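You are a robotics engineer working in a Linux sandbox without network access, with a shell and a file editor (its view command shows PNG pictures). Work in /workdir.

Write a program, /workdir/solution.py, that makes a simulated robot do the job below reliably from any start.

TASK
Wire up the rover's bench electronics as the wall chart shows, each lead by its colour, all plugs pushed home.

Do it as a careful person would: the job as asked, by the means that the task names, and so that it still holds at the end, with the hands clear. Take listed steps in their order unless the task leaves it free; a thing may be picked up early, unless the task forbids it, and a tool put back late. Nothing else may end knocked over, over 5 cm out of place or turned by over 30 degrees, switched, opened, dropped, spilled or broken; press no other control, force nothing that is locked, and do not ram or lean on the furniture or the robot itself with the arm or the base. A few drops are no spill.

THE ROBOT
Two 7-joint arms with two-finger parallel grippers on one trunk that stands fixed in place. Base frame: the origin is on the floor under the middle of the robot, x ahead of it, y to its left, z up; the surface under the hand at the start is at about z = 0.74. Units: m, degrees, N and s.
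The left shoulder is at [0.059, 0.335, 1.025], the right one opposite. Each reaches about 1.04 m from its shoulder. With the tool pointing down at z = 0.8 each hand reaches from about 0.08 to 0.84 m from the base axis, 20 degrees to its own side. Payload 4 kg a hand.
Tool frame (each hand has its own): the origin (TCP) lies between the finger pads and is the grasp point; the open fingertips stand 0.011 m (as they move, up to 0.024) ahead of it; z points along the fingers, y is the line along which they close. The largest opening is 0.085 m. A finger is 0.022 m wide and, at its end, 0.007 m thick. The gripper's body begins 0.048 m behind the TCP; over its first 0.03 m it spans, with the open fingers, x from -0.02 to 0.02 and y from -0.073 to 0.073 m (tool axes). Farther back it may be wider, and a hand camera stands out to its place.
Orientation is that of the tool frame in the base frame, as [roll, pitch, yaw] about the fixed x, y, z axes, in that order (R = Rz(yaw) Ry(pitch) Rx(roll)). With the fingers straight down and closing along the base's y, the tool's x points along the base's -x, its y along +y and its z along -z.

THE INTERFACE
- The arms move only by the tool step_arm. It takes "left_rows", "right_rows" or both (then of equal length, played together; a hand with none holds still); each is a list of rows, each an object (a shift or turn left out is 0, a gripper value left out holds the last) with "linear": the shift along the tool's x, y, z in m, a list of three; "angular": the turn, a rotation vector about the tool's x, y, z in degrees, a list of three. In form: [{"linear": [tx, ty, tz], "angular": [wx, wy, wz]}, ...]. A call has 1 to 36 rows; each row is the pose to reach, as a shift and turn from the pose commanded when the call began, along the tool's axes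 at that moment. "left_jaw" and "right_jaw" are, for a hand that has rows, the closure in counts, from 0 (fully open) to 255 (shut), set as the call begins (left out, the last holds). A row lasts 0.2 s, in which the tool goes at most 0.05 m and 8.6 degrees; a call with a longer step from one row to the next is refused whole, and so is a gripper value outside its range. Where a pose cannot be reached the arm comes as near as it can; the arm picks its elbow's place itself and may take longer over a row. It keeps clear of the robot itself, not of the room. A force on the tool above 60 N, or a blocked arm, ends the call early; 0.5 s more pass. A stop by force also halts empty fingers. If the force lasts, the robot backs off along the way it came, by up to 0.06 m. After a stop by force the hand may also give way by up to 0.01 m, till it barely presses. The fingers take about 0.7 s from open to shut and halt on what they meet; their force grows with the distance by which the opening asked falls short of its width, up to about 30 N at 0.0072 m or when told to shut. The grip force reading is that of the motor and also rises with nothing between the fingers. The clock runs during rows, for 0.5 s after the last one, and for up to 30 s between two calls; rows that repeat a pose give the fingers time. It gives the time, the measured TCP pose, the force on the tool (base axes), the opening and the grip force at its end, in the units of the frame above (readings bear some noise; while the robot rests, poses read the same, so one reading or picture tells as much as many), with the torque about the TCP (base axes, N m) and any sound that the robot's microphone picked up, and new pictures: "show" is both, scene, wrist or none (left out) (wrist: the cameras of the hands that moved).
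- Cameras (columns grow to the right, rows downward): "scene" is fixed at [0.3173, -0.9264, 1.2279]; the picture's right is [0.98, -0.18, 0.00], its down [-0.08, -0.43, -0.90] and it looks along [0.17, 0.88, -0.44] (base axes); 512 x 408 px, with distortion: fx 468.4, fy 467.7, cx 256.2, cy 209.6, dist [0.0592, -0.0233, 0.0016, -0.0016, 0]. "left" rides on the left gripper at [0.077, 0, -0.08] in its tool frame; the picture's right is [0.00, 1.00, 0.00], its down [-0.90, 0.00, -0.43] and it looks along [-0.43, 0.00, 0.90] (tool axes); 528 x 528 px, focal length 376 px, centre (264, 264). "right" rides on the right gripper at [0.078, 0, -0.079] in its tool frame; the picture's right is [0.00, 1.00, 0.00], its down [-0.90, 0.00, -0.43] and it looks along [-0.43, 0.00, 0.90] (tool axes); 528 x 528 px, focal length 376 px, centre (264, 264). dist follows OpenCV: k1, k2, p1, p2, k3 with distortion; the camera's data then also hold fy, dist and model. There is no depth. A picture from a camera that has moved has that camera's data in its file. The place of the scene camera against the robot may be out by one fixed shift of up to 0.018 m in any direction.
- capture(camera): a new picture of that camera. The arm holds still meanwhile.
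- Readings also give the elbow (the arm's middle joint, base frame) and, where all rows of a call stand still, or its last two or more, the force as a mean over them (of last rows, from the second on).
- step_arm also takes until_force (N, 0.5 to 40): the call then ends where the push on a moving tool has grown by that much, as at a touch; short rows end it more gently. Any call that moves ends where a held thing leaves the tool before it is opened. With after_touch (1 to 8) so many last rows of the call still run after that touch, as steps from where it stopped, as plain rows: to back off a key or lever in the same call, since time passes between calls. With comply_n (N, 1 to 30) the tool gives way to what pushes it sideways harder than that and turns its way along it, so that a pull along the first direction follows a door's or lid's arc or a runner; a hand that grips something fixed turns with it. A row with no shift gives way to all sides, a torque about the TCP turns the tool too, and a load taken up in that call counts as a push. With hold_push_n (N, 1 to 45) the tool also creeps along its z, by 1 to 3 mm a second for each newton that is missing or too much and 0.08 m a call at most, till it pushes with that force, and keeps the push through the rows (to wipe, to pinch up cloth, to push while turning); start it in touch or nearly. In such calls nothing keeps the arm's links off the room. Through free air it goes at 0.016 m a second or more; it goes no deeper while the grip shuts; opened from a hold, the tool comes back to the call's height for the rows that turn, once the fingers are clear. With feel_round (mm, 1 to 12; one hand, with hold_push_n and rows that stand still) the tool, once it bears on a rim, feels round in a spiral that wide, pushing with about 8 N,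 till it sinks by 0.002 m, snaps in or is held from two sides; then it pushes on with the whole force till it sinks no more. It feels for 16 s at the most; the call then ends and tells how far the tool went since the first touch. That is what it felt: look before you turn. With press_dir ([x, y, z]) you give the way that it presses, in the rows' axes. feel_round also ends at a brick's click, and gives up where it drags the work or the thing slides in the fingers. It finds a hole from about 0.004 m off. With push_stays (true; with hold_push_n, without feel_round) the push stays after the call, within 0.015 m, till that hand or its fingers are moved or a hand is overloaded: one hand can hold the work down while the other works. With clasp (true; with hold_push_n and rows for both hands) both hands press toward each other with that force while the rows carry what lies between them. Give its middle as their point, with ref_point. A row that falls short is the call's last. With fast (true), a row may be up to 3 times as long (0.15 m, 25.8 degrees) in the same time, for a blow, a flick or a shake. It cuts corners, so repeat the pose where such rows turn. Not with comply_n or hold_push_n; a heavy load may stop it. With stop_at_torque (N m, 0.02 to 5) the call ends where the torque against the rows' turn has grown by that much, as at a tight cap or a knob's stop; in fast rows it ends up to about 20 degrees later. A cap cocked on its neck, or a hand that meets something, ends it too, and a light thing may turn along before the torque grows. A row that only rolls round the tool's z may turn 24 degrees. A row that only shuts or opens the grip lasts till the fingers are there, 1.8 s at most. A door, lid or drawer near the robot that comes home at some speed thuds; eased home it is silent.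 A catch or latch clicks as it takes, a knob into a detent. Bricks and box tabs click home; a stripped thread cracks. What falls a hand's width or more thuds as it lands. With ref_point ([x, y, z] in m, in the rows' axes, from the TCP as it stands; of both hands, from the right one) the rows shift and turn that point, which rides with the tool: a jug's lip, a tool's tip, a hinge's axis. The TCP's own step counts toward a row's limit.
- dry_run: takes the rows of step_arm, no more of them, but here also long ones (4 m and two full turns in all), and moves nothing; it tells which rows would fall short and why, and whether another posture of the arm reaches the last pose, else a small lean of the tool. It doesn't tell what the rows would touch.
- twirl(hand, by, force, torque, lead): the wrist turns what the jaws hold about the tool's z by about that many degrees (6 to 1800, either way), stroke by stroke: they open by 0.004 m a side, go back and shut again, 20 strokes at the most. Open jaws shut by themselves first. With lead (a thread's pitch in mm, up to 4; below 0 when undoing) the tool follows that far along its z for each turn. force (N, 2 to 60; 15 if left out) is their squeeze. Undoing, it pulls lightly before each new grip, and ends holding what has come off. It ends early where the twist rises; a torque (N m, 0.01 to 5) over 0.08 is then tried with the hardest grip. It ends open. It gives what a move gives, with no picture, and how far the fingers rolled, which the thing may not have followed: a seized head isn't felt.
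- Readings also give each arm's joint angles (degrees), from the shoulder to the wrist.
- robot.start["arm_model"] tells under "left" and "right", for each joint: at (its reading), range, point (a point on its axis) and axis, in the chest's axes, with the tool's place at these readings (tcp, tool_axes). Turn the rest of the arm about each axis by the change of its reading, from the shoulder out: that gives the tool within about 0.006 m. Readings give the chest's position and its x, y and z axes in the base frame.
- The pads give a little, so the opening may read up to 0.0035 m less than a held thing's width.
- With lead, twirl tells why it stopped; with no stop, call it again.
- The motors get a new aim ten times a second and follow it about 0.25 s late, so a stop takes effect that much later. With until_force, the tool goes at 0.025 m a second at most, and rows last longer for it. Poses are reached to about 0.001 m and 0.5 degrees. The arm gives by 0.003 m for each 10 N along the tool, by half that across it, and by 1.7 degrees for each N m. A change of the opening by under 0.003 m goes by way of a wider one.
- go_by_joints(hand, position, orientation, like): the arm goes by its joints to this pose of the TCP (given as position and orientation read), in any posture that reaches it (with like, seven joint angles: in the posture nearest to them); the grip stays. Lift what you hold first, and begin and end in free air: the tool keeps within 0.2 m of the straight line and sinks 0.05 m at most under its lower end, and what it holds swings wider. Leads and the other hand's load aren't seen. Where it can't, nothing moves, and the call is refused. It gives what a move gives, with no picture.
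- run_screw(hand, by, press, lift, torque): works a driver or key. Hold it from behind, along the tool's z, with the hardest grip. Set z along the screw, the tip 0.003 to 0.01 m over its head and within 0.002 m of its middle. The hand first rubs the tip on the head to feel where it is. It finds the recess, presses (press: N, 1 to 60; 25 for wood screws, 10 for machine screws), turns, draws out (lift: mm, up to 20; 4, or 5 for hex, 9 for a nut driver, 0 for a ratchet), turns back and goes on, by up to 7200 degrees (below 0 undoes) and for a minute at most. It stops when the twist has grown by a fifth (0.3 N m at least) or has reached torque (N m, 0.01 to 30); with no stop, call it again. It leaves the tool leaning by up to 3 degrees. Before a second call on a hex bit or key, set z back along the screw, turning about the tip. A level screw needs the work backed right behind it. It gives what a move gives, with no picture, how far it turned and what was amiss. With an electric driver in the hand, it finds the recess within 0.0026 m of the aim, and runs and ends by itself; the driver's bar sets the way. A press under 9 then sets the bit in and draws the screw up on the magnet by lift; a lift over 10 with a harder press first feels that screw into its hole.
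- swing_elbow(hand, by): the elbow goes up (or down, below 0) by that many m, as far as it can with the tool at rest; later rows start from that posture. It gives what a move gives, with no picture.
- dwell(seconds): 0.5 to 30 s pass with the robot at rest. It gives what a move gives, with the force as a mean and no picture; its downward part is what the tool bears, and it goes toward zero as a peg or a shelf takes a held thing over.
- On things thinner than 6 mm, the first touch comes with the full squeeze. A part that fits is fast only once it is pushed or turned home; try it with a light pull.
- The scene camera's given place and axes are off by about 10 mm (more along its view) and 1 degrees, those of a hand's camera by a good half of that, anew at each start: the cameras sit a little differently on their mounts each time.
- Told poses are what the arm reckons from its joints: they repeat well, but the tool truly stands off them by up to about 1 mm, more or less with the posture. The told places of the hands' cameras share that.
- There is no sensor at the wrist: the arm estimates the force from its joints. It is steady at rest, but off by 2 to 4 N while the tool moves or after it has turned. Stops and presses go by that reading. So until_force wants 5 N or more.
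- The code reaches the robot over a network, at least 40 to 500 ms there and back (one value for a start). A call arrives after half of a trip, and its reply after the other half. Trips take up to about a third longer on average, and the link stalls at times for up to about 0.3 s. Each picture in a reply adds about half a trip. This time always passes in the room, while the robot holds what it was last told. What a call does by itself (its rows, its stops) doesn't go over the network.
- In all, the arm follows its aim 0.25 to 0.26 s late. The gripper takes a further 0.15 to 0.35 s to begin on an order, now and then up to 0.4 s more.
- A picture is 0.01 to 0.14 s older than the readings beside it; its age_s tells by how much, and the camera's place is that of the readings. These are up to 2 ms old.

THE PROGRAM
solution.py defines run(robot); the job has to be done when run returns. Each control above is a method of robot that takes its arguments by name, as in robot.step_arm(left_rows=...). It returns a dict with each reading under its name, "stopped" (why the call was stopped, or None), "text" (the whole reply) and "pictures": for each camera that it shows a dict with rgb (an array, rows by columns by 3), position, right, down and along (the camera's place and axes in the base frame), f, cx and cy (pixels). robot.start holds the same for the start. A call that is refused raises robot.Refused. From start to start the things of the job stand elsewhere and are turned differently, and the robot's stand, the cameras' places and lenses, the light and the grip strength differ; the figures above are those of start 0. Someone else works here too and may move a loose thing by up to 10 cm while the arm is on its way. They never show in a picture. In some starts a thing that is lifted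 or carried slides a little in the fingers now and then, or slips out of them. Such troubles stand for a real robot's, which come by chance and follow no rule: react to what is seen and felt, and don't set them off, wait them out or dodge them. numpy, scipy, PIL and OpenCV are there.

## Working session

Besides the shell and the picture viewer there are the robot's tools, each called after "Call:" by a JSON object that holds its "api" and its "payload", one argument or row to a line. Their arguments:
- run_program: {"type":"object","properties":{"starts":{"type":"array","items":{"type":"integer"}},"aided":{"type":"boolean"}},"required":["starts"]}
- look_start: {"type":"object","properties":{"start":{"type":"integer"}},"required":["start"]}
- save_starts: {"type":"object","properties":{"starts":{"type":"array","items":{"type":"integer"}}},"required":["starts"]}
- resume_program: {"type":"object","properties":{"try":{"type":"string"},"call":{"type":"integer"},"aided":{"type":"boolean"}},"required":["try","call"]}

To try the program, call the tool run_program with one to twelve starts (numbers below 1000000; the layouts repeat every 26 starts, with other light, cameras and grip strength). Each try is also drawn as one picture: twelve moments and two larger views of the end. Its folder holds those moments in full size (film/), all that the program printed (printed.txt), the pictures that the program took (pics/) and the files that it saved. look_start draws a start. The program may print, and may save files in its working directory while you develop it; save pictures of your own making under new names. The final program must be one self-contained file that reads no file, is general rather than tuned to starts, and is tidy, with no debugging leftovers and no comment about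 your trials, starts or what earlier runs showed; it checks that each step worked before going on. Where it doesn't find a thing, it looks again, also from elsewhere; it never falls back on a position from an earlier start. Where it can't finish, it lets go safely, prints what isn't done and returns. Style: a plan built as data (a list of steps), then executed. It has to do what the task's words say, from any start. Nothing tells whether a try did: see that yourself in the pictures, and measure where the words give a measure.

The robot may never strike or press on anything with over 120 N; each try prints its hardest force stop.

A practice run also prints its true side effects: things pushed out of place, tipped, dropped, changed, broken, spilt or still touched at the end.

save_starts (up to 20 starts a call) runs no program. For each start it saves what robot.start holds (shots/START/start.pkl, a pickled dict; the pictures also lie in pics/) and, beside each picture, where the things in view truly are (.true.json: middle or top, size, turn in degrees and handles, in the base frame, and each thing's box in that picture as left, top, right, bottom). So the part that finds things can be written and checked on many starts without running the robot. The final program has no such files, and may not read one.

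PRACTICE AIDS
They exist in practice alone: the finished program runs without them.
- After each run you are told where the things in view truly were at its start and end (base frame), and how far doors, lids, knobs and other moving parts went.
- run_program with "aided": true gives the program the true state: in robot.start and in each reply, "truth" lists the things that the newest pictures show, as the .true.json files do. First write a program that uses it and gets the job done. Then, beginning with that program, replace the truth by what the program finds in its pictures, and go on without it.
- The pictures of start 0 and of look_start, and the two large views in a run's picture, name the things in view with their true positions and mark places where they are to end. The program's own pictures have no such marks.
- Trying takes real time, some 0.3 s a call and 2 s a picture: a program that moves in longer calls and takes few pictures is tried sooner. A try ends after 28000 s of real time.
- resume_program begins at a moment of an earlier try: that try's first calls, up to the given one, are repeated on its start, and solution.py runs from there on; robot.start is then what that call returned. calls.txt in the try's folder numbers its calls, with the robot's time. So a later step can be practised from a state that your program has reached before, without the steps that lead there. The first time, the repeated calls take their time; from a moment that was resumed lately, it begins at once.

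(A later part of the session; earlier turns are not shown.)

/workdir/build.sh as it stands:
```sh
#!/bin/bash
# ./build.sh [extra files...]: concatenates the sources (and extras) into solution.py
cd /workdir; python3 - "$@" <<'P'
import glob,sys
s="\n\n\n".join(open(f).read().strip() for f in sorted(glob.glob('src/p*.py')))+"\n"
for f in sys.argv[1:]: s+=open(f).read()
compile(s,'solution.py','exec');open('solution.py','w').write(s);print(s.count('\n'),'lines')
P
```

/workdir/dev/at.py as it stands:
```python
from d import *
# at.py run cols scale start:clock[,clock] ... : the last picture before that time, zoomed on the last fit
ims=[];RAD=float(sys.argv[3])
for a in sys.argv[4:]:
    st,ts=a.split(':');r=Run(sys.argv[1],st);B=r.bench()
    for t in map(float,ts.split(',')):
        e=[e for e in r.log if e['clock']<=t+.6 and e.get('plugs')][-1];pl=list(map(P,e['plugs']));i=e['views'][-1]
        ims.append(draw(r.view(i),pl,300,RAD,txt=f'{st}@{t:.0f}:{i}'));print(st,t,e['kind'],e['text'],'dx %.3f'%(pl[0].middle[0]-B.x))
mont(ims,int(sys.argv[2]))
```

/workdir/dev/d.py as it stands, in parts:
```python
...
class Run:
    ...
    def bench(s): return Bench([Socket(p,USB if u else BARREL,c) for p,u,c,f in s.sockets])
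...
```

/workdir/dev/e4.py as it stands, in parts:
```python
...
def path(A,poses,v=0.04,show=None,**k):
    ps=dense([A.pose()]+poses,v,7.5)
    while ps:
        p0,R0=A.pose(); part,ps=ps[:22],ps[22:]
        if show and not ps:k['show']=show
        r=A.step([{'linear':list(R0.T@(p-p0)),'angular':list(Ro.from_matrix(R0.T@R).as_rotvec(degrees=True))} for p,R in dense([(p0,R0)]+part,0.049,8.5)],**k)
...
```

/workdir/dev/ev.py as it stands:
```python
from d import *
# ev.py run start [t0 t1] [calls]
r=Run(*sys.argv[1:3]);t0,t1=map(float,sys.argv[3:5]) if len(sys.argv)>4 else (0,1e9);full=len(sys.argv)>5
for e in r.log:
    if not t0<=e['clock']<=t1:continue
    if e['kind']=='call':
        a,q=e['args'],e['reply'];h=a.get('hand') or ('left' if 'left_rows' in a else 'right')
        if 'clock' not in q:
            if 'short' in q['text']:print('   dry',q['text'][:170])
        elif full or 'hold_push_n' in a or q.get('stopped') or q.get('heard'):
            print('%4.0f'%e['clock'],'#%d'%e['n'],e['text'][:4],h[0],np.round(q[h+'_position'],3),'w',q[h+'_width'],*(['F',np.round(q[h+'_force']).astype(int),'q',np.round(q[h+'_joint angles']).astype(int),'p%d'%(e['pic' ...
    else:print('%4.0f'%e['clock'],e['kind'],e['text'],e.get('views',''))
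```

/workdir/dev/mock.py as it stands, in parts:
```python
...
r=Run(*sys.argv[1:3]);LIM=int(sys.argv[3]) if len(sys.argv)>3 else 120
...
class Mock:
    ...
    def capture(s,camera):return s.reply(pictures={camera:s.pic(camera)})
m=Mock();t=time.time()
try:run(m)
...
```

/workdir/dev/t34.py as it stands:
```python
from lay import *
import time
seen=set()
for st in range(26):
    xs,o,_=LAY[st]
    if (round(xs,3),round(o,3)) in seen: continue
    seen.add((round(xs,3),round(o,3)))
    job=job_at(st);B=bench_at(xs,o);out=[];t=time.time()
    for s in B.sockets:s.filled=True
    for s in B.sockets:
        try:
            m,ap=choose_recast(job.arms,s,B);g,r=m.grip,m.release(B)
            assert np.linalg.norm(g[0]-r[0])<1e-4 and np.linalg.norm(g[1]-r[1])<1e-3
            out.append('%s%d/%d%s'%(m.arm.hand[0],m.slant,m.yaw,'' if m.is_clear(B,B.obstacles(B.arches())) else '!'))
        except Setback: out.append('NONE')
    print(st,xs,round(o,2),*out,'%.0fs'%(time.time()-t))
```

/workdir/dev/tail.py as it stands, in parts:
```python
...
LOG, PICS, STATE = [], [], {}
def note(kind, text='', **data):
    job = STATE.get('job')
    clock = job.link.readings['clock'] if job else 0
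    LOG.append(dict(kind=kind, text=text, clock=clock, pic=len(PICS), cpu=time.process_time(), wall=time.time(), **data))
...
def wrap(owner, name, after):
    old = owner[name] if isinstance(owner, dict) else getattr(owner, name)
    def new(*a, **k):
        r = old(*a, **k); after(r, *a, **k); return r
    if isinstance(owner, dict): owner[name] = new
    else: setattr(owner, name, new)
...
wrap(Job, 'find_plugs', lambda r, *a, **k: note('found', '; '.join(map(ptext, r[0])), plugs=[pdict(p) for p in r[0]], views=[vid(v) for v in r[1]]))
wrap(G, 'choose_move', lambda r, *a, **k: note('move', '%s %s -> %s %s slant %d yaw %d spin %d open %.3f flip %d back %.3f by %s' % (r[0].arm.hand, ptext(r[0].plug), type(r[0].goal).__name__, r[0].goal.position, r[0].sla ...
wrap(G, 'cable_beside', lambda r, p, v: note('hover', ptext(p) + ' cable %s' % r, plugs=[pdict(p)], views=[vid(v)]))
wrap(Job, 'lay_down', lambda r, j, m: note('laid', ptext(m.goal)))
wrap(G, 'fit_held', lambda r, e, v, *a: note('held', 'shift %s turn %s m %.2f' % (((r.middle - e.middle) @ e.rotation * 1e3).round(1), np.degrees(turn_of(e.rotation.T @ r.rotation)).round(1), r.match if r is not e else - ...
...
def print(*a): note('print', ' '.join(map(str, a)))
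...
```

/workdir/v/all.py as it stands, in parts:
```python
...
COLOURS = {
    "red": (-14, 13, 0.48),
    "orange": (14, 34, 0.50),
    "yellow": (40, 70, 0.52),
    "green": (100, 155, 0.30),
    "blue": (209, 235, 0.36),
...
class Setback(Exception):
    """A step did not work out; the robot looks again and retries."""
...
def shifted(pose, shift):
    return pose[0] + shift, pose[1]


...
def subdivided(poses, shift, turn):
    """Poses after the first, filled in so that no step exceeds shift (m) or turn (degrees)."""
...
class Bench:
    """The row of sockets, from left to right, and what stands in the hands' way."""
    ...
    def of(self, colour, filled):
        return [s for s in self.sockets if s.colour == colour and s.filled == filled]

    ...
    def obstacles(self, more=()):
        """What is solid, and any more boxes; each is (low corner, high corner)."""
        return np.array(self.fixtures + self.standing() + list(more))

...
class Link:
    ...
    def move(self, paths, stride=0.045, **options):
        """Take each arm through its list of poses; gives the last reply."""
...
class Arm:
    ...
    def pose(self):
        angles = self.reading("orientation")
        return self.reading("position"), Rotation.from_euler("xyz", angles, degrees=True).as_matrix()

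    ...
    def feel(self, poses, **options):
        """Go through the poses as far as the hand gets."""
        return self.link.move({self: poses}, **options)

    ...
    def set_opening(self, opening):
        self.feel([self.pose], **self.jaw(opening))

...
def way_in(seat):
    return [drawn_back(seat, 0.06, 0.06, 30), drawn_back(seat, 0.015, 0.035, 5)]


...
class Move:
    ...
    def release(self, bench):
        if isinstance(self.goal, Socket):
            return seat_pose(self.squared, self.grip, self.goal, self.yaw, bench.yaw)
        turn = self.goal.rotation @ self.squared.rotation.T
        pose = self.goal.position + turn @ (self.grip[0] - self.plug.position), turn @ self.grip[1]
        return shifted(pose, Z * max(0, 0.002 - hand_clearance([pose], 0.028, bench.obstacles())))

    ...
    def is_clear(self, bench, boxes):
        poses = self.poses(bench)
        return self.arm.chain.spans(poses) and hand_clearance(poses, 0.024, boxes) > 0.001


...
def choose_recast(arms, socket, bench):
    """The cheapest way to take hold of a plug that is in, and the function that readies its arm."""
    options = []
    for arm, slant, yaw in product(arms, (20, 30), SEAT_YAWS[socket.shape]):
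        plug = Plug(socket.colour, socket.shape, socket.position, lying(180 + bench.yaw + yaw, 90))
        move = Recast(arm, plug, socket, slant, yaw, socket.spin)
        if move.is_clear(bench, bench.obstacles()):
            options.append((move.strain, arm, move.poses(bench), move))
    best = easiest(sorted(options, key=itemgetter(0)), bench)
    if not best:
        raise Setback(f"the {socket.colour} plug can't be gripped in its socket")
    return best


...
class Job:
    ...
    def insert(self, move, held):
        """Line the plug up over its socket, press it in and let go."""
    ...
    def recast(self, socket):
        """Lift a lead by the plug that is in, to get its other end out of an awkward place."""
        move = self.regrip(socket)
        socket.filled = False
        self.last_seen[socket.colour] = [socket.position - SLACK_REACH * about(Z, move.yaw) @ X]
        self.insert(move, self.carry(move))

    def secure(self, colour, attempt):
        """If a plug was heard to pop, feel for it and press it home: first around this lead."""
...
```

```bash
cd /workdir && python3 - <<'E'
import sys; sys.path.insert(0,'dev'); from sub import sub
sub(5,'''    options = []
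    for arm, slant, yaw in product(arms, (20, 30), SEAT''','''    boxes = Bench([replace(s, filled=s.filled and s is not socket) for s in bench.sockets]).obstacles()
    options = []
    for arm, slant, yaw in product(arms, (20, 12, 30), SEAT''')
sub(5,'move.is_clear(bench, bench.obstacles())','move.is_clear(bench, boxes)')
E
./py dev/t34.py; cat dev/t32.py
```

```text
0 0.634 -0.1 r12/20! r20/0! r20/0! r20/-20! r20/0! l20/0 l20/0! l20/0! r12/0! r30/0 r30/0! r30/0! 12s
1 0.684 -0.05 l30/20! l20/-20! l20/20! l20/20! l20/0! r20/0! l20/0 l20/0! l12/0! r30/0 r20/0 r20/0 12s
2 0.684 0.05 l12/20! l30/-20! l20/20! l30/40! r20/0! r12/0 l20/0! r20/-20! l20/0 l20/0! r20/0! r30/0! 15s
3 0.684 -0.1 l30/20! r12/0! r20/0! l20/0! r20/0! l12/20! l20/0! r20/-20! r12/0! r12/0 r30/0! r20/0 13s
6 0.684 -0.15 l30/20! r20/0! r20/0! r20/-20! r20/0! l20/0! l20/0! r20/-20! r30/0 r30/0 r20/0 r20/0! 12s
7 0.734 -0.1 l12/20! l12/20! l20/20! l20/0! r20/0! l12/0! l20/0! r20/-20! r12/0! r20/0! r30/0! r20/0! 12s
9 0.684 -0.0 l30/20! l30/0! l20/20! r20/0! r20/0! l20/0! l20/0! l20/0! l20/0! l12/0! r20/0 r12/0 13s
11 0.634 -0.0 l30/20! l30/0! l30/0! r20/0! r20/0! r12/0! r20/0! l20/0! l20/0! l20/0! r30/0! r30/0! 15s
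20 0.734 -0.05 l20/20! l12/20! l20/20! l20/20! l20/0! r20/0! l20/0 r12/-20! r20/0! r30/0! r30/0! r30/0! 13s
22 0.734 -0.0 l12/40! l12/-40! l20/20! l20/20! r20/0! r20/0! r20/0! r20/-20! l12/0! r30/0! r30/0! r30/0! 13s
from d import *
import re
SH=[('stopped in row \d+ \(\w+ hand\): the held thing left.*','SLIP'),('DROPPED at (\d+) of (\d+)\+(\d+)',r'D\1/\2+\3'),('no \w+ plug can be gripped.*','NOGRIP'),('no loose \w+ plug in sight','UNSEEN'),('.*not properly between.*','WIDTH'),('.*not where it was','MOVED'),('something is in the way.*','BLOCK'),('.*did not go home','NOHOME'),('.*awkwardly','AWK'),('.*would fall short','DRY'),('.*fell short','SHORT')]
for r in runs(sys.argv[1]):
    print('\n==',r.st,'%.0f'%r.log[-1]['clock'],end='');c=None
    for e in r.log:
        t=None
        if e['kind']=='move':k=e['text'].split()[1]
        if e['kind']=='print':
            t=e['text'].split(': ',1)[-1];k=(re.findall('of the (\w+) lead',e['text']) or ['-'])[0]
            for a,b in SH:t=re.sub(a,b,t)
            t=t[-300:]+('@%.0f'%e['clock'] if not re.match('D\d',t) else '')
        if e['kind']=='laid':t='lay'
        if e['kind']=='call' and e['reply'].get('heard') not in(None,'thud'):t=e['reply']['heard'];t='OK' if t=='snap' and 'feel_round' in e['args'] else t+'@%.0f'%e['clock']
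        if t:
            if k!=c:print('\n ' if len(sys.argv)>2 else ' |',k[0],end=' ');c=k
            print(t,end=' ')
```

```bash
cd /workdir && python3 - <<'E'
import sys; sys.path.insert(0,'dev'); from sub import sub
sub(5,'options.append((move.strain,','options.append((4 * move.strain,')
sub('dev/tail.py',"wrap(G, 'choose_move', lambda","for _n in ('choose_move', 'choose_recast'): wrap(G, _n, lambda")
sub('dev/tail.py',"wrap(Job, 'lay_down'","wrap(Job, 'regrip', lambda r, j, s: note('regrip', '%s %.4f' % (s.colour, r.arm.opening)))\nwrap(Job, 'lay_down'")
sub('dev/t32.py',r"'of the (\w+) lead'","'red|orange|yellow|green|blue|purple'")
sub('dev/t32.py',"        if e['kind']=='laid'","        if e['kind']=='regrip':t='REGRIP%.0f@%.0f'%(float(e['text'].split()[1])*1e3,e['clock'])\n        if e['kind']=='laid'")
E
cat > dev/stress.py <<'E'
# practice of recovery: drops of the first plug, forced recasts and popped plugs
_follow, DONE = Arm.follow, set()
def _rng(): return STATE.setdefault('rng', np.random.default_rng(int(STATE['job'].link.robot.start['pictures']['scene']['f'] * 10)))
def _mode(colour):
    if 'modes' not in STATE: STATE['modes'] = dict(zip(COLOURS, _rng().permutation(MODES)))
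    return STATE['modes'][colour]
MODES = ['drop', 'drop', 'drop', 'cast', 'cast', 'pop']
def _dropping(arm, poses, **options):
    job = STATE['job']; m = job.carrying
    if m and options.get('stride') == 0.025 and _mode(m.plug.colour) == 'drop' and m.plug.colour not in DONE and isinstance(m.goal, Socket):
        DONE.add(m.plug.colour)
        way = subdivided([arm.pose] + poses, 0.025, 7.6); n = len(way)
        seat = m.release(job.bench); way += subdivided([way[-1], way_in(seat)[1], shifted(seat, 0.016 * Z)], 0.015, 7.6)
        k = int(_rng().integers(n // 2, len(way) + 1))
        _follow(arm, way[:k], stride=0.04); arm.set_opening(0.021)
        arm.feel([shifted(arm.pose, -0.02 * arm.pose[1][:, 2])]); arm.set_opening(0)
        raise Setback('DROPPED at %d of %d+%d' % (k, n, len(way) - n))
    return _follow(arm, poses, **options)
Arm.follow = _dropping
_plug_in, _press = Job.plug_in, Job.press_home
def _casting(job, colour, count, attempt):
    if count == 2 and _mode(colour) == 'cast' and colour not in DONE and len(job.bench.of(colour, True)) == 1:
        DONE.add(colour); job.recast(*job.bench.of(colour, True))
    _plug_in(job, colour, count, attempt)
def _popping(job, arm, seat, socket):
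    ok = _press(job, arm, seat, socket)
    if ok and _mode(socket.colour) == 'pop' and socket.colour not in DONE and job.bench.of(socket.colour, True):
        DONE.add(socket.colour); n = job.link.latched
        for _ in range(8):
            arm.feel([shifted(arm.pose, 0.002 * Z)])
            if job.link.latched < n: break
        if _rng().random() < 0.4: arm.feel([shifted(arm.pose, 0.015 * Z)])
    return ok
Job.plug_in, Job.press_home = _casting, _popping
_execute = execute
def execute(plan, job): return _execute(plan[:38], job)
E
./py dev/mock.py 16 27 90 && ./py - <<'E'
import sys;sys.argv=['x','16','27','150']
src=open('dev/mock.py').read().replace("m=Mock()","""
_p=Job.plug_in
def p(job,c,n,a):
    if n==2: job.recast(*job.bench.of(c,True)); print('recast ok',job.link.latched); job.link.latched=0; job.secure(c,0); print('secure ok'); raise Stop
    _p(job,c,n,a)
Job.plug_in=p
m=Mock()""")
exec(src)
E
./build.sh dev/tail.py dev/stress.py
```

```text
plug in the other purple end: no loose purple plug in sight
ran 90 calls ok
28 s 91
recast ok 2
secure ok
ran 150 calls ok
17 s 50
1656 lines
```

Call:
{"api": "run_program", "payload": {
  "starts": [43,44,47,48,49,50,51,53]
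}}

```text
start 43: the program ran to its end; ended at 1808 s after 713 calls; force stops 0; side effects: none; picture: runs/018_start43/film.png
truly, at the start (base frame, m): purple patch lead middle [0.385, 0.29, 0.743]; purple plug middle [0.484, 0.358, 0.748], turned 108.0 degrees; purple plug middle [0.493, 0.273, 0.748], turned 105.0 degrees; orange patch lead middle [0.459, 0.201, 0.743]; orange plug middle [0.573, 0.211, 0.748], turned 76.0 degrees; orange plug middle [0.552, 0.134, 0.748], turned 74.0 degrees; red patch lead middle [0.4, 0.002, 0.744]; red plug middle [0.514, 0.018, 0.748], turned 76.0 degrees; red plug middle [0.495, -0.064, 0.748], turned 77.0 degrees; yellow patch lead middle [0.449, -0.047, 0.743]; yellow plug middle [0.562, -0.066, 0.748], turned 61.0 degrees; yellow plug middle [0.522, -0.136, 0.748], turned 61.0 degrees; blue patch lead middle [0.391, -0.26, 0.743]; blue plug middle [0.5, -0.22, 0.747], turned 92.0 degrees; blue plug middle [0.498, -0.298, 0.747], turned 86.0 degrees; green patch lead middle [0.419, -0.373, 0.743]
truly, at the end (base frame, m): purple patch lead middle [0.68, 0.265, 0.798]; purple plug middle [0.683, 0.315, 0.796], turned -69.0 degrees; purple plug middle [0.684, 0.223, 0.791], turned 114.0 degrees; orange patch lead middle [0.684, 0.024, 0.827]; orange plug middle [0.684, -0.075, 0.791], turned -179.0 degrees; orange plug middle [0.683, 0.167, 0.792], turned -109.0 degrees; red patch lead middle [0.707, 0.059, 0.827]; red plug middle [0.684, -0.022, 0.792], turned -91.0 degrees; red plug middle [0.683, 0.07, 0.801], turned -91.0 degrees; yellow patch lead middle [0.737, -0.148, 0.862]; yellow plug middle [0.684, -0.208, 0.791], turned -111.0 degrees; yellow plug middle [0.683, -0.127, 0.792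], turned -91.0 degrees; blue patch lead middle [0.68, -0.314, 0.9]; blue plug middle [0.684, -0.395, 0.799], turned -90.0 degrees; blue plug middle [0.683, -0.26, 0.79], turned -90.0 degrees; green patch lead middle [0.653, -0.364, 0.883]
All plugs are home.

start 44: the program ran to its end; ended at 2356 s after 884 calls; force stops 0; side effects: none; picture: runs/018_start44/film.png
truly, at the start (base frame, m): purple patch lead middle [0.344, 0.173, 0.74]; purple plug middle [0.453, 0.207, 0.748], turned 87.0 degrees; purple plug middle [0.449, 0.127, 0.748], turned 87.0 degrees; orange patch lead middle [0.346, -0.034, 0.739]; orange plug middle [0.43, 0.043, 0.748], turned 112.0 degrees; orange plug middle [0.46, -0.031, 0.748], turned 112.0 degrees; red patch lead middle [0.446, -0.055, 0.744]; red plug middle [0.533, -0.022, 0.748], turned 106.0 degrees; red plug middle [0.555, -0.099, 0.748], turned 106.0 degrees; yellow patch lead middle [0.452, -0.193, 0.743]; yellow plug middle [0.563, -0.166, 0.748], turned 83.0 degrees; yellow plug middle [0.554, -0.245, 0.748], turned 83.0 degrees; blue patch lead middle [0.385, -0.367, 0.743]; blue plug middle [0.459, -0.278, 0.747], turned 120.0 degrees; blue plug middle [0.499, -0.347, 0.747], turned 120.0 degrees; green patch lead middle [0.345, -0.518, 0.74]
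truly, at the end (base frame, m): purple patch lead middle [0.739, 0.204, 0.865]; purple plug middle [0.683, 0.173, 0.792], turned -69.0 degrees; purple plug middle [0.684, 0.265, 0.795], turned -69.0 degrees; orange patch lead middle [0.692, -0.009, 0.882]; orange plug middle [0.683, -0.125, 0.791], turned -91.0 degrees; orange plug middle [0.683, 0.117, 0.792], turned -91.0 degrees; red patch lead middle [0.645, -0.002, 0.809]; red plug middle [0.684, -0.073, 0.791], turned 111.0 degrees; red plug middle [0.683, 0.02, 0.801], turned -91.0 degrees; yellow patch lead middle [0.734, -0.235, 0.869]; yellow plug middle [0.684, -0.258, 0.791], turned -131.0 degrees; yellow plug middle [0.684, -0.177, 0.791], turned 180.0 degrees; blue patch lead middle [0.735, -0.395, 0.871]; blue plug middle [0.684, -0.446, 0.799], turned -90.0 degrees; blue plug middle [0.684, -0.31, 0.79], turned -90.0 degrees; green patch lead middle [0.578, -0.361, 0.747]
Not done: plugs not home: green, green.

start 47: the program ran to its end; ended at 996 s after 405 calls; force stops 0; side effects: none; picture: runs/018_start47/film.png
truly, at the start (base frame, m): purple patch lead middle [0.339, 0.307, 0.738]; purple plug middle [0.452, 0.318, 0.748], turned 75.0 degrees; purple plug middle [0.432, 0.242, 0.748], turned 77.0 degrees; orange patch lead middle [0.444, 0.176, 0.743]; orange plug middle [0.547, 0.225, 0.748], turned 96.0 degrees; orange plug middle [0.554, 0.145, 0.748], turned 94.0 degrees; red patch lead middle [0.462, 0.071, 0.743]; red plug middle [0.574, 0.092, 0.748], turned 80.0 degrees; red plug middle [0.56, 0.013, 0.748], turned 80.0 degrees; yellow patch lead middle [0.469, -0.071, 0.743]; yellow plug middle [0.581, -0.05, 0.748], turned 80.0 degrees; yellow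 plug middle [0.567, -0.129, 0.748], turned 80.0 degrees; blue patch lead middle [0.386, -0.246, 0.743]; blue plug middle [0.502, -0.244, 0.747], turned 71.0 degrees; blue plug middle [0.476, -0.319, 0.747], turned 71.0 degrees; green patch lead middle [0.422, -0.49, 0.743]
truly, at the end (base frame, m): purple patch lead middle [0.675, 0.275, 0.9]; purple plug middle [0.684, 0.315, 0.795], turned 110.0 degrees; purple plug middle [0.683, 0.223, 0.791], turned 111.0 degrees; orange patch lead middle [0.696, 0.037, 0.822]; orange plug middle [0.684, -0.075, 0.791], turned -90.0 degrees; orange plug middle [0.684, 0.167, 0.791], turned -179.0 degrees; red patch lead middle [0.677, 0.005, 0.793]; red plug middle [0.684, -0.023, 0.791], turned -89.0 degrees; red plug middle [0.684, 0.07, 0.8], turned -89.0 degrees; yellow patch lead middle [0.743, -0.188, 0.874]; yellow plug middle [0.684, -0.208, 0.791], turned -111.0 degrees; yellow plug middle [0.696, -0.126, 0.791], turned -115.0 degrees; blue patch lead middle [0.727, -0.308, 0.88]; blue plug middle [0.684, -0.396, 0.799], turned -91.0 degrees; blue plug middle [0.684, -0.26, 0.79], turned -90.0 degrees; green patch lead middle [0.692, -0.387, 0.9]
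All plugs are home.

start 48: the program ran to its end; ended at 1685 s after 638 calls; force stops 0; side effects: none; picture: runs/018_start48/film.png
truly, at the start (base frame, m): purple patch lead middle [0.516, 0.271, 0.743]; purple plug middle [0.612, 0.332, 0.748], turned 103.0 degrees; purple plug middle [0.629, 0.254, 0.748], turned 103.0 degrees; orange patch lead middle [0.401, 0.151, 0.741]; orange plug middle [0.499, 0.209, 0.748], turned 101.0 degrees; orange plug middle [0.514, 0.131, 0.748], turned 101.0 degrees; red patch lead middle [0.491, 0.062, 0.743]; red plug middle [0.588, 0.122, 0.748], turned 101.0 degrees; red plug middle [0.604, 0.043, 0.748], turned 101.0 degrees; yellow patch lead middle [0.472, -0.099, 0.744]; yellow plug middle [0.548, -0.013, 0.748], turned 118.0 degrees; yellow plug middle [0.585, -0.084, 0.748], turned 117.0 degrees; blue patch lead middle [0.477, -0.169, 0.744]; blue plug middle [0.593, -0.163, 0.748], turned 74.0 degrees; blue plug middle [0.569, -0.239, 0.747], turned 72.0 degrees; green patch lead middle [0.46, -0.382, 0.743]
truly, at the end (base frame, m): purple patch lead middle [0.787, 0.346, 0.851]; purple plug middle [0.733, 0.323, 0.791], turned -50.0 degrees; purple plug middle [0.734, 0.415, 0.795], turned -70.0 degrees; orange patch lead middle [0.703, 0.13, 0.863]; orange plug middle [0.734, 0.267, 0.791], turned 90.0 degrees; orange plug middle [0.734, 0.025, 0.791], turned 90.0 degrees; red patch lead middle [0.747, 0.12, 0.9]; red plug middle [0.734, 0.077, 0.791], turned 0.0 degrees; red plug middle [0.734, 0.17, 0.8], turned -70.0 degrees; yellow patch lead middle [0.72, -0.066, 0.805]; yellow plug middle [0.734, -0.108, 0.791], turned -89.0 degrees; yellow plug middle [0.734, -0.027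, 0.791], turned 58.0 degrees; blue patch lead middle [0.75, -0.183, 0.832]; blue plug middle [0.734, -0.16, 0.79], turned -90.0 degrees; blue plug middle [0.734, -0.296, 0.799], turned -90.0 degrees; green patch lead middle [0.747, -0.292, 0.901]
All plugs are home.

start 49: the program ran to its end; ended at 1012 s after 410 calls; force stops 0; side effects: none; picture: runs/018_start49/film.png
truly, at the start (base frame, m): purple patch lead middle [0.385, 0.423, 0.743]; purple plug middle [0.495, 0.454, 0.748], turned 85.0 degrees; purple plug middle [0.488, 0.375, 0.748], turned 85.0 degrees; orange patch lead middle [0.408, 0.289, 0.743]; orange plug middle [0.521, 0.304, 0.748], turned 77.0 degrees; orange plug middle [0.503, 0.226, 0.748], turned 77.0 degrees; red patch lead middle [0.374, 0.124, 0.743]; red plug middle [0.487, 0.141, 0.748], turned 78.0 degrees; red plug middle [0.47, 0.062, 0.748], turned 78.0 degrees; yellow patch lead middle [0.395, -0.041, 0.743]; yellow plug middle [0.491, 0.02, 0.748], turned 102.0 degrees; yellow plug middle [0.508, -0.058, 0.748], turned 102.0 degrees; blue patch lead middle [0.398, -0.214, 0.743]; blue plug middle [0.506, -0.172, 0.747], turned 91.0 degrees; blue plug middle [0.507, -0.252, 0.747], turned 91.0 degrees; green patch lead middle [0.308, -0.302, 0.741]
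truly, at the end (base frame, m): purple patch lead middle [0.635, 0.377, 0.9]; purple plug middle [0.634, 0.323, 0.791], turned -89.0 degrees; purple plug middle [0.633, 0.414, 0.796], turned -50.0 degrees; orange patch lead middle [0.639, 0.149, 0.822]; orange plug middle [0.633, 0.025, 0.791], turned -89.0 degrees; orange plug middle [0.633, 0.267, 0.792], turned -180.0 degrees; red patch lead middle [0.66, 0.118, 0.898]; red plug middle [0.634, 0.077, 0.792], turned -90.0 degrees; red plug middle [0.634, 0.17, 0.8], turned 180.0 degrees; yellow patch lead middle [0.687, -0.084, 0.835]; yellow plug middle [0.634, -0.108, 0.791], turned -1.0 degrees; yellow plug middle [0.633, -0.027, 0.791], turned -89.0 degrees; blue patch lead middle [0.642, -0.225, 0.901]; blue plug middle [0.634, -0.296, 0.799], turned -90.0 degrees; blue plug middle [0.634, -0.16, 0.79], turned -89.0 degrees; green patch lead middle [0.649, -0.279, 0.818]
All plugs are home.

start 50: the program ran to its end; ended at 1228 s after 485 calls; force stops 0; side effects: none; picture: runs/018_start50/film.png
truly, at the start (base frame, m): purple patch lead middle [0.387, 0.213, 0.743]; purple plug middle [0.473, 0.287, 0.748], turned 110.0 degrees; purple plug middle [0.501, 0.212, 0.748], turned 110.0 degrees; orange patch lead middle [0.466, 0.052, 0.743]; orange plug middle [0.548, 0.131, 0.748], turned 114.0 degrees; orange plug middle [0.58, 0.057, 0.748], turned 114.0 degrees; red patch lead middle [0.401, -0.058, 0.743]; red plug middle [0.509, -0.02, 0.748], turned 89.0 degrees; red plug middle [0.507, -0.1, 0.748], turned 89.0 degrees; yellow patch lead middle [0.441, -0.184, 0.744]; yellow plug middle [0.549, -0.148, 0.748], turned 89.0 degrees; yellow plug middle [0.547, -0.228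, 0.748], turned 87.0 degrees; blue patch lead middle [0.462, -0.242, 0.743]; blue plug middle [0.566, -0.192, 0.747], turned 95.0 degrees; blue plug middle [0.573, -0.271, 0.747], turned 95.0 degrees; green patch lead middle [0.345, -0.518, 0.739]
truly, at the end (base frame, m): purple patch lead middle [0.718, 0.218, 0.888]; purple plug middle [0.683, 0.173, 0.792], turned 21.0 degrees; purple plug middle [0.684, 0.265, 0.795], turned -69.0 degrees; orange patch lead middle [0.693, -0.009, 0.824]; orange plug middle [0.684, -0.125, 0.791], turned -90.0 degrees; orange plug middle [0.683, 0.117, 0.792], turned -179.0 degrees; red patch lead middle [0.737, -0.004, 0.865]; red plug middle [0.684, -0.073, 0.791], turned -96.0 degrees; red plug middle [0.685, 0.02, 0.8], turned -90.0 degrees; yellow patch lead middle [0.709, -0.207, 0.891]; yellow plug middle [0.683, -0.258, 0.792], turned -111.0 degrees; yellow plug middle [0.683, -0.177, 0.792], turned 179.0 degrees; blue patch lead middle [0.701, -0.356, 0.895]; blue plug middle [0.684, -0.446, 0.799], turned -91.0 degrees; blue plug middle [0.683, -0.31, 0.79], turned -90.0 degrees; green patch lead middle [0.68, -0.417, 0.809]
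All plugs are home.

start 51: the program ran to its end; ended at 1234 s after 450 calls; force stops 0; side effects: none; picture: runs/018_start51/film.png
truly, at the start (base frame, m): purple patch lead middle [0.371, 0.469, 0.743]; purple plug middle [0.485, 0.481, 0.748], turned 76.0 degrees; purple plug middle [0.465, 0.403, 0.748], turned 76.0 degrees; orange patch lead middle [0.304, 0.186, 0.741]; orange plug middle [0.414, 0.214, 0.748], turned 83.0 degrees; orange plug middle [0.405, 0.134, 0.748], turned 83.0 degrees; red patch lead middle [0.399, 0.074, 0.744]; red plug middle [0.5, 0.132, 0.748], turned 98.0 degrees; red plug middle [0.51, 0.053, 0.748], turned 98.0 degrees; yellow patch lead middle [0.353, 0.06, 0.743]; yellow plug middle [0.461, 0.097, 0.748], turned 89.0 degrees; yellow plug middle [0.459, 0.017, 0.748], turned 89.0 degrees; blue patch lead middle [0.408, -0.239, 0.743]; blue plug middle [0.476, -0.146, 0.747], turned 123.0 degrees; blue plug middle [0.52, -0.213, 0.747], turned 123.0 degrees; green patch lead middle [0.334, -0.391, 0.743]
truly, at the end (base frame, m): purple patch lead middle [0.644, 0.369, 0.9]; purple plug middle [0.634, 0.323, 0.791], turned -90.0 degrees; purple plug middle [0.633, 0.415, 0.795], turned -160.0 degrees; orange patch lead middle [0.646, 0.153, 0.88]; orange plug middle [0.634, 0.025, 0.791], turned -91.0 degrees; orange plug middle [0.634, 0.267, 0.791], turned -53.0 degrees; red patch lead middle [0.684, 0.144, 0.834]; red plug middle [0.634, 0.077, 0.791], turned -90.0 degrees; red plug middle [0.634, 0.17, 0.8], turned -180.0 degrees; yellow patch lead middle [0.689, -0.051, 0.834]; yellow plug middle [0.634, -0.108, 0.791], turned -90.0 degrees; yellow plug middle [0.634, -0.027, 0.791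], turned 180.0 degrees; blue patch lead middle [0.635, -0.24, 0.9]; blue plug middle [0.634, -0.296, 0.799], turned -90.0 degrees; blue plug middle [0.634, -0.16, 0.79], turned -90.0 degrees; green patch lead middle [0.633, -0.299, 0.9]
All plugs are home.

start 53: the program ran to its end; ended at 1018 s after 411 calls; force stops 0; side effects: none; picture: runs/018_start53/film.png
truly, at the start (base frame, m): purple patch lead middle [0.339, 0.334, 0.739]; purple plug middle [0.44, 0.386, 0.748], turned 97.0 degrees; purple plug middle [0.449, 0.306, 0.748], turned 97.0 degrees; orange patch lead middle [0.438, 0.195, 0.743]; orange plug middle [0.546, 0.231, 0.748], turned 88.0 degrees; orange plug middle [0.543, 0.151, 0.748], turned 88.0 degrees; red patch lead middle [0.44, -0.043, 0.744]; red plug middle [0.549, -0.009, 0.748], turned 86.0 degrees; red plug middle [0.545, -0.089, 0.748], turned 87.0 degrees; yellow patch lead middle [0.46, -0.086, 0.743]; yellow plug middle [0.569, -0.051, 0.748], turned 87.0 degrees; yellow plug middle [0.565, -0.131, 0.748], turned 88.0 degrees; blue patch lead middle [0.365, -0.167, 0.742]; blue plug middle [0.469, -0.118, 0.748], turned 95.0 degrees; blue plug middle [0.477, -0.197, 0.747], turned 95.0 degrees; green patch lead middle [0.352, -0.356, 0.741]
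truly, at the end (base frame, m): purple patch lead middle [0.72, 0.362, 0.83]; purple plug middle [0.684, 0.273, 0.791], turned -69.0 degrees; purple plug middle [0.684, 0.365, 0.795], turned 19.0 degrees; orange patch lead middle [0.66, 0.226, 0.796]; orange plug middle [0.701, 0.141, 0.793], turned 151.0 degrees; orange plug middle [0.683, 0.217, 0.791], turned -90.0 degrees; red patch lead middle [0.695, 0.112, 0.824]; red plug middle [0.684, 0.027, 0.791], turned 90.0 degrees; red plug middle [0.684, 0.12, 0.8], turned 111.0 degrees; yellow patch lead middle [0.738, -0.133, 0.835]; yellow plug middle [0.684, -0.158, 0.791], turned -1.0 degrees; yellow plug middle [0.683, -0.077, 0.792], turned -90.0 degrees; blue patch lead middle [0.636, -0.292, 0.87]; blue plug middle [0.684, -0.345, 0.799], turned -90.0 degrees; blue plug middle [0.684, -0.21, 0.79], turned 91.0 degrees; green patch lead middle [0.678, -0.316, 0.808]
Not done: plugs not home: orange.
```

```bash
cd /workdir && ./py -W ignore dev/t32.py 18 1
```

```text
== 43 1808
  - 10 sockets found@14 
  p D33/29+6 lay OK lay pop@203 OK REGRIP0@231 REGRIP16@244 pop@267 
  r OK OK pop@351 REGRIP16@373 REGRIP16@395 
  p REGRIP0@416 
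  y OK REGRIP16@488 pop@488 OK OK 
  o OK REGRIP16@607 pop@607 OK OK 
  b D15/29+6 OK lay OK 
  g D28/27+6 lay OK OK 
  p OK NOHOME@1071 lay NOGRIP@1088 REGRIP22@1109 pop@1109 OK OK 
  r UNSEEN@1225 UNSEEN@1280 REGRIP17@1309 pop, pop, pop@1309 OK NOHOME@1382 lay NOHOME@1444 lay REGRIP16@1464 pop@1464 OK OK REGRIP16@1554 REGRIP16@1574 
  o REGRIP0@1602 REGRIP3@1615 OK NOGRIP@1687 NOGRIP@1692 the left arm finds no way@1698 NOGRIP@1709 REGRIP22@1737 pop@1737 OK OK 
  - All plugs are home.@1808 
== 44 2356
  y D28/31+6 OK OK 
  p OK REGRIP16@233 pop@233 OK OK 
  o OK OK pop@386 REGRIP16@405 REGRIP0@440 
  r D18/27+6 BLOCK@520 OK OK 
  b OK REGRIP18@676 pop@676 OK lay OK 
  g D21/27+6 OK NOGRIP@879 NOGRIP@885 REGRIP18@896 pop@896 OK lay lay lay AWK@1045 lay lay lay AWK@1190 REGRIP18@1220 pop@1220 SLIP@1222 lay lay lay lay AWK@1377 
  o pop@1444 lay OK REGRIP16@1522 REGRIP16@1554 
  r REGRIP16@1574 REGRIP0@1611 OK 
  g lay OK lay lay lay AWK@1876 lay lay lay AWK@1995 REGRIP18@2016 pop@2016 SLIP@2017 lay lay lay AWK@2148 lay lay lay AWK@2306 WIDTH@2347 plugs not home: green, green.@2356 
== 47 996
  y OK OK pop@107 REGRIP16@122 REGRIP16@153 
  p D37/33+6 lay OK OK 
  r OK REGRIP16@348 pop@348 OK OK 
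  o D31/31+6 OK NOGRIP@502 NOGRIP@507 REGRIP20@517 pop@517 OK OK 
  b OK REGRIP18@659 pop@659 OK lay BLOCK@724 lay OK 
  g D24/27+6 WIDTH@858 OK OK 
  - All plugs are home.@996 
== 48 1685
  y D26/33+6 lay OK the fingers missed the yellow plug@157 lay OK 
  p OK REGRIP16@284 pop@284 OK OK 
  r D15/31+6 OK OK 
  o D35/31+6 lay OK OK pop@565 REGRIP22@578 REGRIP22@598 
  r REGRIP20@619 REGRIP16@649 
  y REGRIP0@676 REGRIP16@689 
  b OK REGRIP18@760 pop@760 OK OK 
  g OK OK pop@888 REGRIP18@904 the right arm finds no way@923 REGRIP18@936 REGRIP18@958 
  b REGRIP18@982 REGRIP18@1010 
  y REGRIP16@1032 
  r REGRIP21@1064 REGRIP16@1085 
  o REGRIP16@1119 REGRIP22@1159 
  p REGRIP16@1192 REGRIP22@1228 
  y NOGRIP@1268 NOGRIP@1276 REGRIP16@1296 pop, pop, thud, thud@1296 OK NOHOME@1404 lay OK REGRIP22@1484 REGRIP16@1505 
  b REGRIP18@1530 REGRIP18@1551 
  r REGRIP16@1582 REGRIP16@1602 
  o REGRIP16@1624 REGRIP0@1647 OK 
  - All plugs are home.@1685 
== 49 1012
  y OK REGRIP16@90 pop@90 OK OK 
  p OK OK pop@247 REGRIP0@274 REGRIP16@302 
  r D15/27+6 OK OK 
  o OK REGRIP16@483 pop@483 OK OK 
  b D28/29+6 OK OK 
  g D30/29+6 OK lay lay OK 
  p NOGRIP@942 lay OK 
  - All plugs are home.@1012 
== 50 1228
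  y OK OK pop@122 REGRIP0@137 REGRIP16@150 
  p D16/29+6 OK OK 
  r OK REGRIP20@347 pop@347 OK OK 
  o D26/27+6 OK NOGRIP@522 NOGRIP@527 REGRIP16@548 pop@548 OK OK 
  b D28/29+6 OK WIDTH@751 lay DRY@796 REGRIP18@810 pop@810 OK lay WIDTH@903 OK 
  g OK REGRIP18@1010 pop@1010 OK lay WIDTH@1078 OK 
  y lay OK 
  - All plugs are home.@1228 
== 51 1234
  p D8/13+6 OK OK 
  o D18/29+6 OK OK 
  r OK REGRIP16@361 pop@361 OK OK 
  y OK REGRIP16@490 pop@490 OK OK 
  b D27/25+6 OK lay OK 
  g OK lay OK pop@845 REGRIP18@860 REGRIP18@882 
  b REGRIP18@918 REGRIP18@951 
  y REGRIP16@986 REGRIP16@1019 
  r REGRIP16@1053 REGRIP16@1076 
  o REGRIP22@1116 REGRIP16@1142 
  p REGRIP16@1166 REGRIP20@1188 
  - All plugs are home.@1234 
== 53 1018
  p D39/33+6 lay OK OK 
  r D25/29+6 OK OK 
  o OK OK pop@374 REGRIP16@388 REGRIP0@411 
  b D22/29+6 OK OK 
  y OK REGRIP16@624 pop@624 OK OK 
  g OK REGRIP18@742 pop@742 OK lay OK 
  o NOGRIP@873 NOGRIP@878 REGRIP20@904 pop@904 OK NOGRIP@936 NOGRIP@941 REGRIP16@951 pop@951 OK MOVED@1006 NOGRIP@1013 plugs not home: orange.@1018 
```

```bash
cd /workdir && ./py dev/ev.py 18 47 98 160 1 | cut -c1-150 | grep -v go_b; ./py dev/ev.py 18 51 838 890 1 | cut -c1-150| grep -v go_b
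```

```text
  99 held shift [ 0.2  0.7 -0.4] turn [ 0.  -1.  -0.5] m 0.72 [36]
  99 #41 step r [ 0.67  -0.126  0.813] w 0.0159 F [ 2 -1  2] q [   1   76  -46  116  156   92 -140] p37  
 101 held shift [-0.   0.3 -0.2] turn [ 0.  -0.5 -0.1] m 0.66 [37]
 101 #42 step r [ 0.67  -0.126  0.813] w 0.0159 F [ 3 -1  2] q [   1   76  -45  116  156   92 -140] p37  
 102 #43 step r [ 0.669 -0.126  0.797] w 0.0159 F [ 3 -2  3] q [   3   79  -43  115  159   96 -142] p37  it sank and bears again, or is held fro snap 
 106 #44 step r [ 0.669 -0.126  0.797] w 0.0159 F [ 3 -2 -1] q [   3   79  -43  115  159   96 -142] p37  
 106 #45 step r [ 0.669 -0.126  0.798] w 0.0159 F [ 3 -1 -6] q [   3   79  -43  115  158   96 -142] p37  
 107 #46 step r [ 0.669 -0.126  0.807] w 0.0159 F [ 1 -2  1] q [   3   78  -44  115  158   96 -142] p37  pop
 108 #47 step r [ 0.669 -0.126  0.818] w 0.0159 F [ 3 -2  1] q [   2   76  -45  116  157   95 -142] p37  
 109 #48 step r [ 0.669 -0.126  0.818] w 0.0299 F [ 2 -2  1] q [   2   76  -45  116  157   95 -142] p37  
 110 #49 step r [ 0.519 -0.124  1.   ] w 0.0299 F [2 0 0] q [-18  45 -88 100  69  77 -83] p37  
 114 move right yellow [ 0.685 -0.127  0.792] yaw 160 dip 90 roll 0 m 0.00 -> Socket [ 0.685 -0.127  0.777] slant 20 yaw -20 spin 1 open 0.032 flip 0 
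 114 #50 step r [ 0.53  -0.071  1.   ] w 0.0299 F [0 1 0] q [  0  47 -76  84  65  87 -98] p37  
 115 #51 step r [ 0.644 -0.111  0.814] w 0.0319 F [ 2 -3  2] q [  20   69  -38  104  122   91 -150] p37  
 118 #52 step r [ 0.67  -0.122  0.799] w 0.0319 F [-1  2  1] q [  20   72  -35  101  126   90 -151] p37  
 120 #53 step r [ 0.67  -0.122  0.799] w 0.0165 F [-2  2  0] q [  20   72  -35  101  126   90 -151] p37  
 122 regrip yellow 0.0165 
 122 #54 step r [ 0.673 -0.117  0.798] w 0.0159 F [-3  3  8] q [  21   72  -34  100  126   89 -152] p37   [0.0024, 0.0057, -0.0001]
 139 #55 step r [ 0.673 -0.117  0.798] w 0.0299 F [-1  1  1] q [  21   72  -34  100  126   89 -152] p37  
 140 #56 step r [ 0.532 -0.067  0.996] w 0.0299 F [-1  2 -2] q [  1  45 -73  84  63  84 -97] p37  
 144 move right yellow [ 0.685 -0.208  0.791] yaw 160 dip 90 roll 0 m 0.00 -> Socket [ 0.685 -0.208  0.777] slant 20 yaw -20 spin 1 open 0.032 flip 0 
 147 #58 step r [ 0.644 -0.193  0.812] w 0.0319 F [ 1  1 -1] q [   1   77  -54  114  137  104 -143] p37  
 150 #59 step r [ 0.67  -0.202  0.8  ] w 0.0319 F [-1  0  2] q [   1   79  -50  110  142  102 -143] p37  
 151 #60 step r [ 0.67  -0.203  0.801] w 0.0165 F [-1  0  2] q [   1   79  -50  110  142  102 -143] p37  
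 153 regrip yellow 0.0165 
 153 #61 step r [ 0.67  -0.203  0.8  ] w 0.0159 F [ 0 -1  2] q [   2   80  -48  110  143  104 -146] p37  it sank and bears again, or is held fro  [0.0
 842 #332 step r [ 0.614 -0.364  0.812] w 0.0179 F [ 0 -5 -3] q [-54  98 -77 135 -14 -82  91] p121  
 843 #333 step r [ 0.614 -0.364  0.813] w 0.0179 F [-3 -4 -7] q [-54  98 -78 135 -15 -82  91] p121  
 844 #334 step r [ 0.614 -0.364  0.819] w 0.0179 F [-5 -5 -4] q [-54  97 -78 135 -15 -82  91] p121  
 845 #335 step r [ 0.614 -0.364  0.822] w 0.0179 F [-3 -5  3] q [-54  97 -79 135 -15 -82  91] p121  pop
 846 #336 step r [ 0.614 -0.364  0.819] w 0.03 F [-1 -5  0] q [-54  98 -78 135 -15 -82  91] p121  
 848 #337 step r [ 0.464 -0.362  1.002] w 0.03 F [-1 -2 -2] q [ -59   51 -105  106 -122  -85  126] p121  
 851 move right green [ 0.635 -0.212  0.791] yaw -180 dip 90 roll 0 m 0.00 -> Socket [ 0.635 -0.212  0.776] slant 20 yaw 0 spin -1 open 0.032 flip 0 b
 854 #339 step r [ 0.592 -0.212  0.811] w 0.0319 F [-1 -5 -1] q [ -14   82  -54  135  -17 -105   48] p121  
 857 #340 step r [ 0.62  -0.212  0.8  ] w 0.0319 F [-2  2  0] q [ -14   84  -50  130  -11 -102   47] p121  
 859 #341 step r [ 0.619 -0.212  0.8  ] w 0.0179 F [-3  1  0] q [ -14   84  -50  130  -11 -102   47] p121  
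 860 regrip green 0.0179 
 860 #342 step r [ 0.619 -0.212  0.798] w 0.0179 F [1 1 1] q [ -13   86  -47  130   -7 -106   44] p121  it sank and bears again, or is held fro  [-0.0
 868 #343 step r [ 0.619 -0.212  0.798] w 0.03 F [0 0 1] q [ -13   86  -47  130   -7 -106   44] p121  
 870 #344 step r [ 0.469 -0.212  1.   ] w 0.03 F [ 2  4 -2] q [ -35   51 -107  114 -109  -85   94] p121  
 873 move right green [ 0.635 -0.364  0.8  ] yaw -180 dip 90 roll 0 m 0.00 -> Socket [ 0.635 -0.364  0.785] slant 20 yaw 0 spin -1 open 0.032 flip 0 b
 876 #346 step r [ 0.592 -0.363  0.82 ] w 0.0319 F [ 0  1 -1] q [-56 100 -71 140  -2 -85  88] p121  
 879 #347 step r [ 0.619 -0.364  0.809] w 0.0319 F [-1  0  0] q [-56 103 -70 135   4 -81  88] p121  
 881 #348 step r [ 0.619 -0.364  0.809] w 0.0179 F [0 0 1] q [-56 103 -70 135   4 -81  88] p121  
 882 regrip green 0.0179 
 882 #349 step r [ 0.617 -0.365  0.802] w 0.0179 F [ 0  1 -1] q [-57 106 -63 134  16 -80  85] p121  it sank and bears again, or is held fro  [-0.0018,
```

```bash
cd /workdir && ./py dev/ev.py 18 44 860 1400 | grep -v -e held -e hover| cut -c1-170 | sed 's/green//g; s/open 0.032//; s/yaw 0 spin 0//' | head -60; ./py dev/at.py 18 4 0.13 44:879,930,1000,1100,1240,1300 53:873,936
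```

```text
 879 found  [ 0.616 -0.378  0.75 ] yaw 103 dip 7 roll -4 m 0.95 [116, 117]
 879 print plug in the other  end: no  plug can be gripped where it lies 
 885 found  [ 0.616 -0.378  0.75 ] yaw 103 dip 3 roll -13 m 0.94 [118, 119]
 885 print plug in the other  end: no  plug can be gripped where it lies 
 885 move right  [ 0.684 -0.514  0.801] yaw -180 dip 90 roll 0 m 0.00 -> Socket [ 0.684 -0.514  0.786] slant 12 yaw 0 spin -1  flip 0 back 0.005 by _droppi
 896 regrip  0.0180 
 896 #331 step r [ 0.456 -0.514  0.943] w 0.018  pop
 930 found  [ 0.437 -0.484  0.749] yaw 178 dip -0 roll -90 m 0.95 [122, 123]
 930 move right  [ 0.437 -0.484  0.749] yaw 178 dip -0 roll -90 m 0.95 -> Plug [ 0.394 -0.591  0.753] slant 0   flip 0 back 0.005 by _dropping 
 953 laid  [ 0.409 -0.591  0.753] yaw 180 dip 0 roll 55 m 0.95 
 959 found  [ 0.417 -0.599  0.749] yaw -151 dip -2 roll -90 m 0.96 [126, 127]
 959 move right  [ 0.417 -0.599  0.749] yaw -151 dip -2 roll -90 m 0.96 -> Plug [ 0.412 -0.387  0.753] slant 0   flip 0 back 0.005 by _dropping
 984 laid  [ 0.424 -0.397  0.753] yaw 140 dip -0 roll -55 m 0.96 
1000 found  [ 0.433 -0.376  0.749] yaw 153 dip 2 roll -90 m 0.96 [130, 131]
1000 move right  [ 0.433 -0.376  0.749] yaw 153 dip 2 roll -90 m 0.96 -> Plug [ 0.385 -0.488  0.753] slant 0   flip 0 back 0.005 by swing_to 
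1039 laid  [ 0.399 -0.493  0.753] yaw 160 dip -0 roll 55 m 0.96 
1045 found  [ 0.4   -0.505  0.749] yaw -177 dip 0 roll 90 m 0.97 [134, 135]
1045 print plug in the other  end: the  plug keeps lying awkwardly 
1050 found  [ 0.4   -0.505  0.75 ] yaw -176 dip -3 roll 87 m 0.97 [136, 137]
1050 move right  [ 0.4   -0.505  0.75 ] yaw -176 dip -3 roll 87 m 0.97 -> Plug [ 0.385 -0.488  0.753] slant 0   flip 0 back 0.005 by swing_to 
1096 laid  [ 0.399 -0.493  0.753] yaw 160 dip 0 roll -55 m 0.97 
1102 found  [ 0.401 -0.477  0.75 ] yaw -179 dip -5 roll 90 m 0.95 [140, 141]
1102 move right  [ 0.401 -0.477  0.75 ] yaw -179 dip -5 roll 90 m 0.95 -> Plug [ 0.412 -0.387  0.753] slant 0   flip 0 back 0.005 by swing_to 
1148 laid  [ 0.424 -0.397  0.753] yaw 140 dip -0 roll 55 m 0.95 
1154 found  [ 0.418 -0.408  0.751] yaw 160 dip -3 roll -90 m 0.96 [144, 145]
1154 move right  [ 0.418 -0.408  0.751] yaw 160 dip -3 roll -90 m 0.96 -> Plug [ 0.385 -0.488  0.753] slant 0   flip 0 back 0.005 by _dropping 
1176 laid  [ 0.399 -0.493  0.753] yaw 160 dip -0 roll 55 m 0.96 
1190 found  [ 0.399 -0.507  0.749] yaw -178 dip -1 roll -90 m 0.96 [148, 149]
1190 print plug in the other  end: the  plug keeps lying awkwardly 
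1190 move right  [ 0.684 -0.514  0.801] yaw -180 dip 90 roll 0 m 0.00 -> Socket [ 0.684 -0.514  0.786] slant 20 yaw 0 spin -1  flip 0 back 0.005 by swing_t
1201 refused go_by_joints it found no way there; nothing moved [ 12.  14.  51. 107.  -5. -96.  27.] 
1220 regrip  0.0180 
1224 #452 step r [ 0.67  -0.513  0.818] w 0.0192  the force on the tool changed by as muc 
1230 laid  [ 0.684 -0.514  0.801] yaw -180 dip 90 roll 0 m 0.00 
1249 found  [ 0.41  -0.501  0.75 ] yaw -175 dip -2 roll -90 m 0.95 [150, 151, 152, 153, 154, 155]
1249 move right  [ 0.41  -0.501  0.75 ] yaw -175 dip -2 roll -90 m 0.95 -> Plug [ 0.485 -0.455  0.753] slant 0   flip 0 back 0.005 by swing_to 
1282 laid  [ 0.5   -0.454  0.753] yaw -175 dip -0 roll -55 m 0.95 
1293 found  [ 0.479 -0.43   0.75 ] yaw -167 dip 4 roll -90 m 0.97;  [ 0.684 -0.518  0.796] yaw -89 dip 44 roll -87 m 0.57 [158, 159, 160, 161]
1293 move right  [ 0.684 -0.518  0.796] yaw -89 dip 44 roll -87 m 0.57 -> Plug [ 0.529 -0.517  0.753] slant 20   flip 0 back 0.005 by swing_to 
1341 laid  [ 0.518 -0.507  0.753] yaw -45 dip -0 roll -55 m 0.57 
1347 found  [ 0.473 -0.43   0.75 ] yaw -169 dip -1 roll -90 m 0.95;  [ 0.511 -0.505  0.754] yaw -74 dip 5 roll 57 m 0.89 [165, 166]
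1347 move right  [ 0.511 -0.505  0.754] yaw -74 dip 5 roll 57 m 0.89 -> Plug [ 0.529 -0.517  0.753] slant 0   flip 0 back 0.005 by swing_to 
1372 laid  [ 0.517 -0.508  0.753] yaw -37 dip -0 roll 55 m 0.89 
1377 found  [ 0.514 -0.503  0.756] yaw -47 dip -6 roll 74 m 0.91;  [ 0.475 -0.43   0.75 ] yaw -168 dip 7 roll -90 m 0.86 [169, 170]
1377 print plug in the other  end: the  plug keeps lying awkwardly 
44 879.0 found green [ 0.616 -0.378  0.75 ] yaw 103 dip 7 roll -4 m 0.95 dx -0.068
44 930.0 found green [ 0.437 -0.484  0.749] yaw 178 dip -0 roll -90 m 0.95 dx -0.247
44 1000.0 found green [ 0.433 -0.376  0.749] yaw 153 dip 2 roll -90 m 0.96 dx -0.251
44 1100.0 hover green [ 0.4   -0.506  0.75 ] yaw -177 dip -1 roll 90 m 0.93 cable False dx -0.284
44 1240.0 found green [ 0.399 -0.507  0.749] yaw -178 dip -1 roll -90 m 0.96 dx -0.285
44 1300.0 found green [ 0.479 -0.43   0.75 ] yaw -167 dip 4 roll -90 m 0.97; green [ 0.684 -0.518  0.796] yaw -89 dip 44 roll -87 m 0.57 dx -0.205
53 873.0 found orange [ 0.709 -0.011  0.779] yaw -25 dip 28 roll 7 m 0.59 dx 0.024
53 936.0 found orange [0.673 0.134 0.795] yaw -146 dip 3 roll -4 m 0.71 dx -0.011
```

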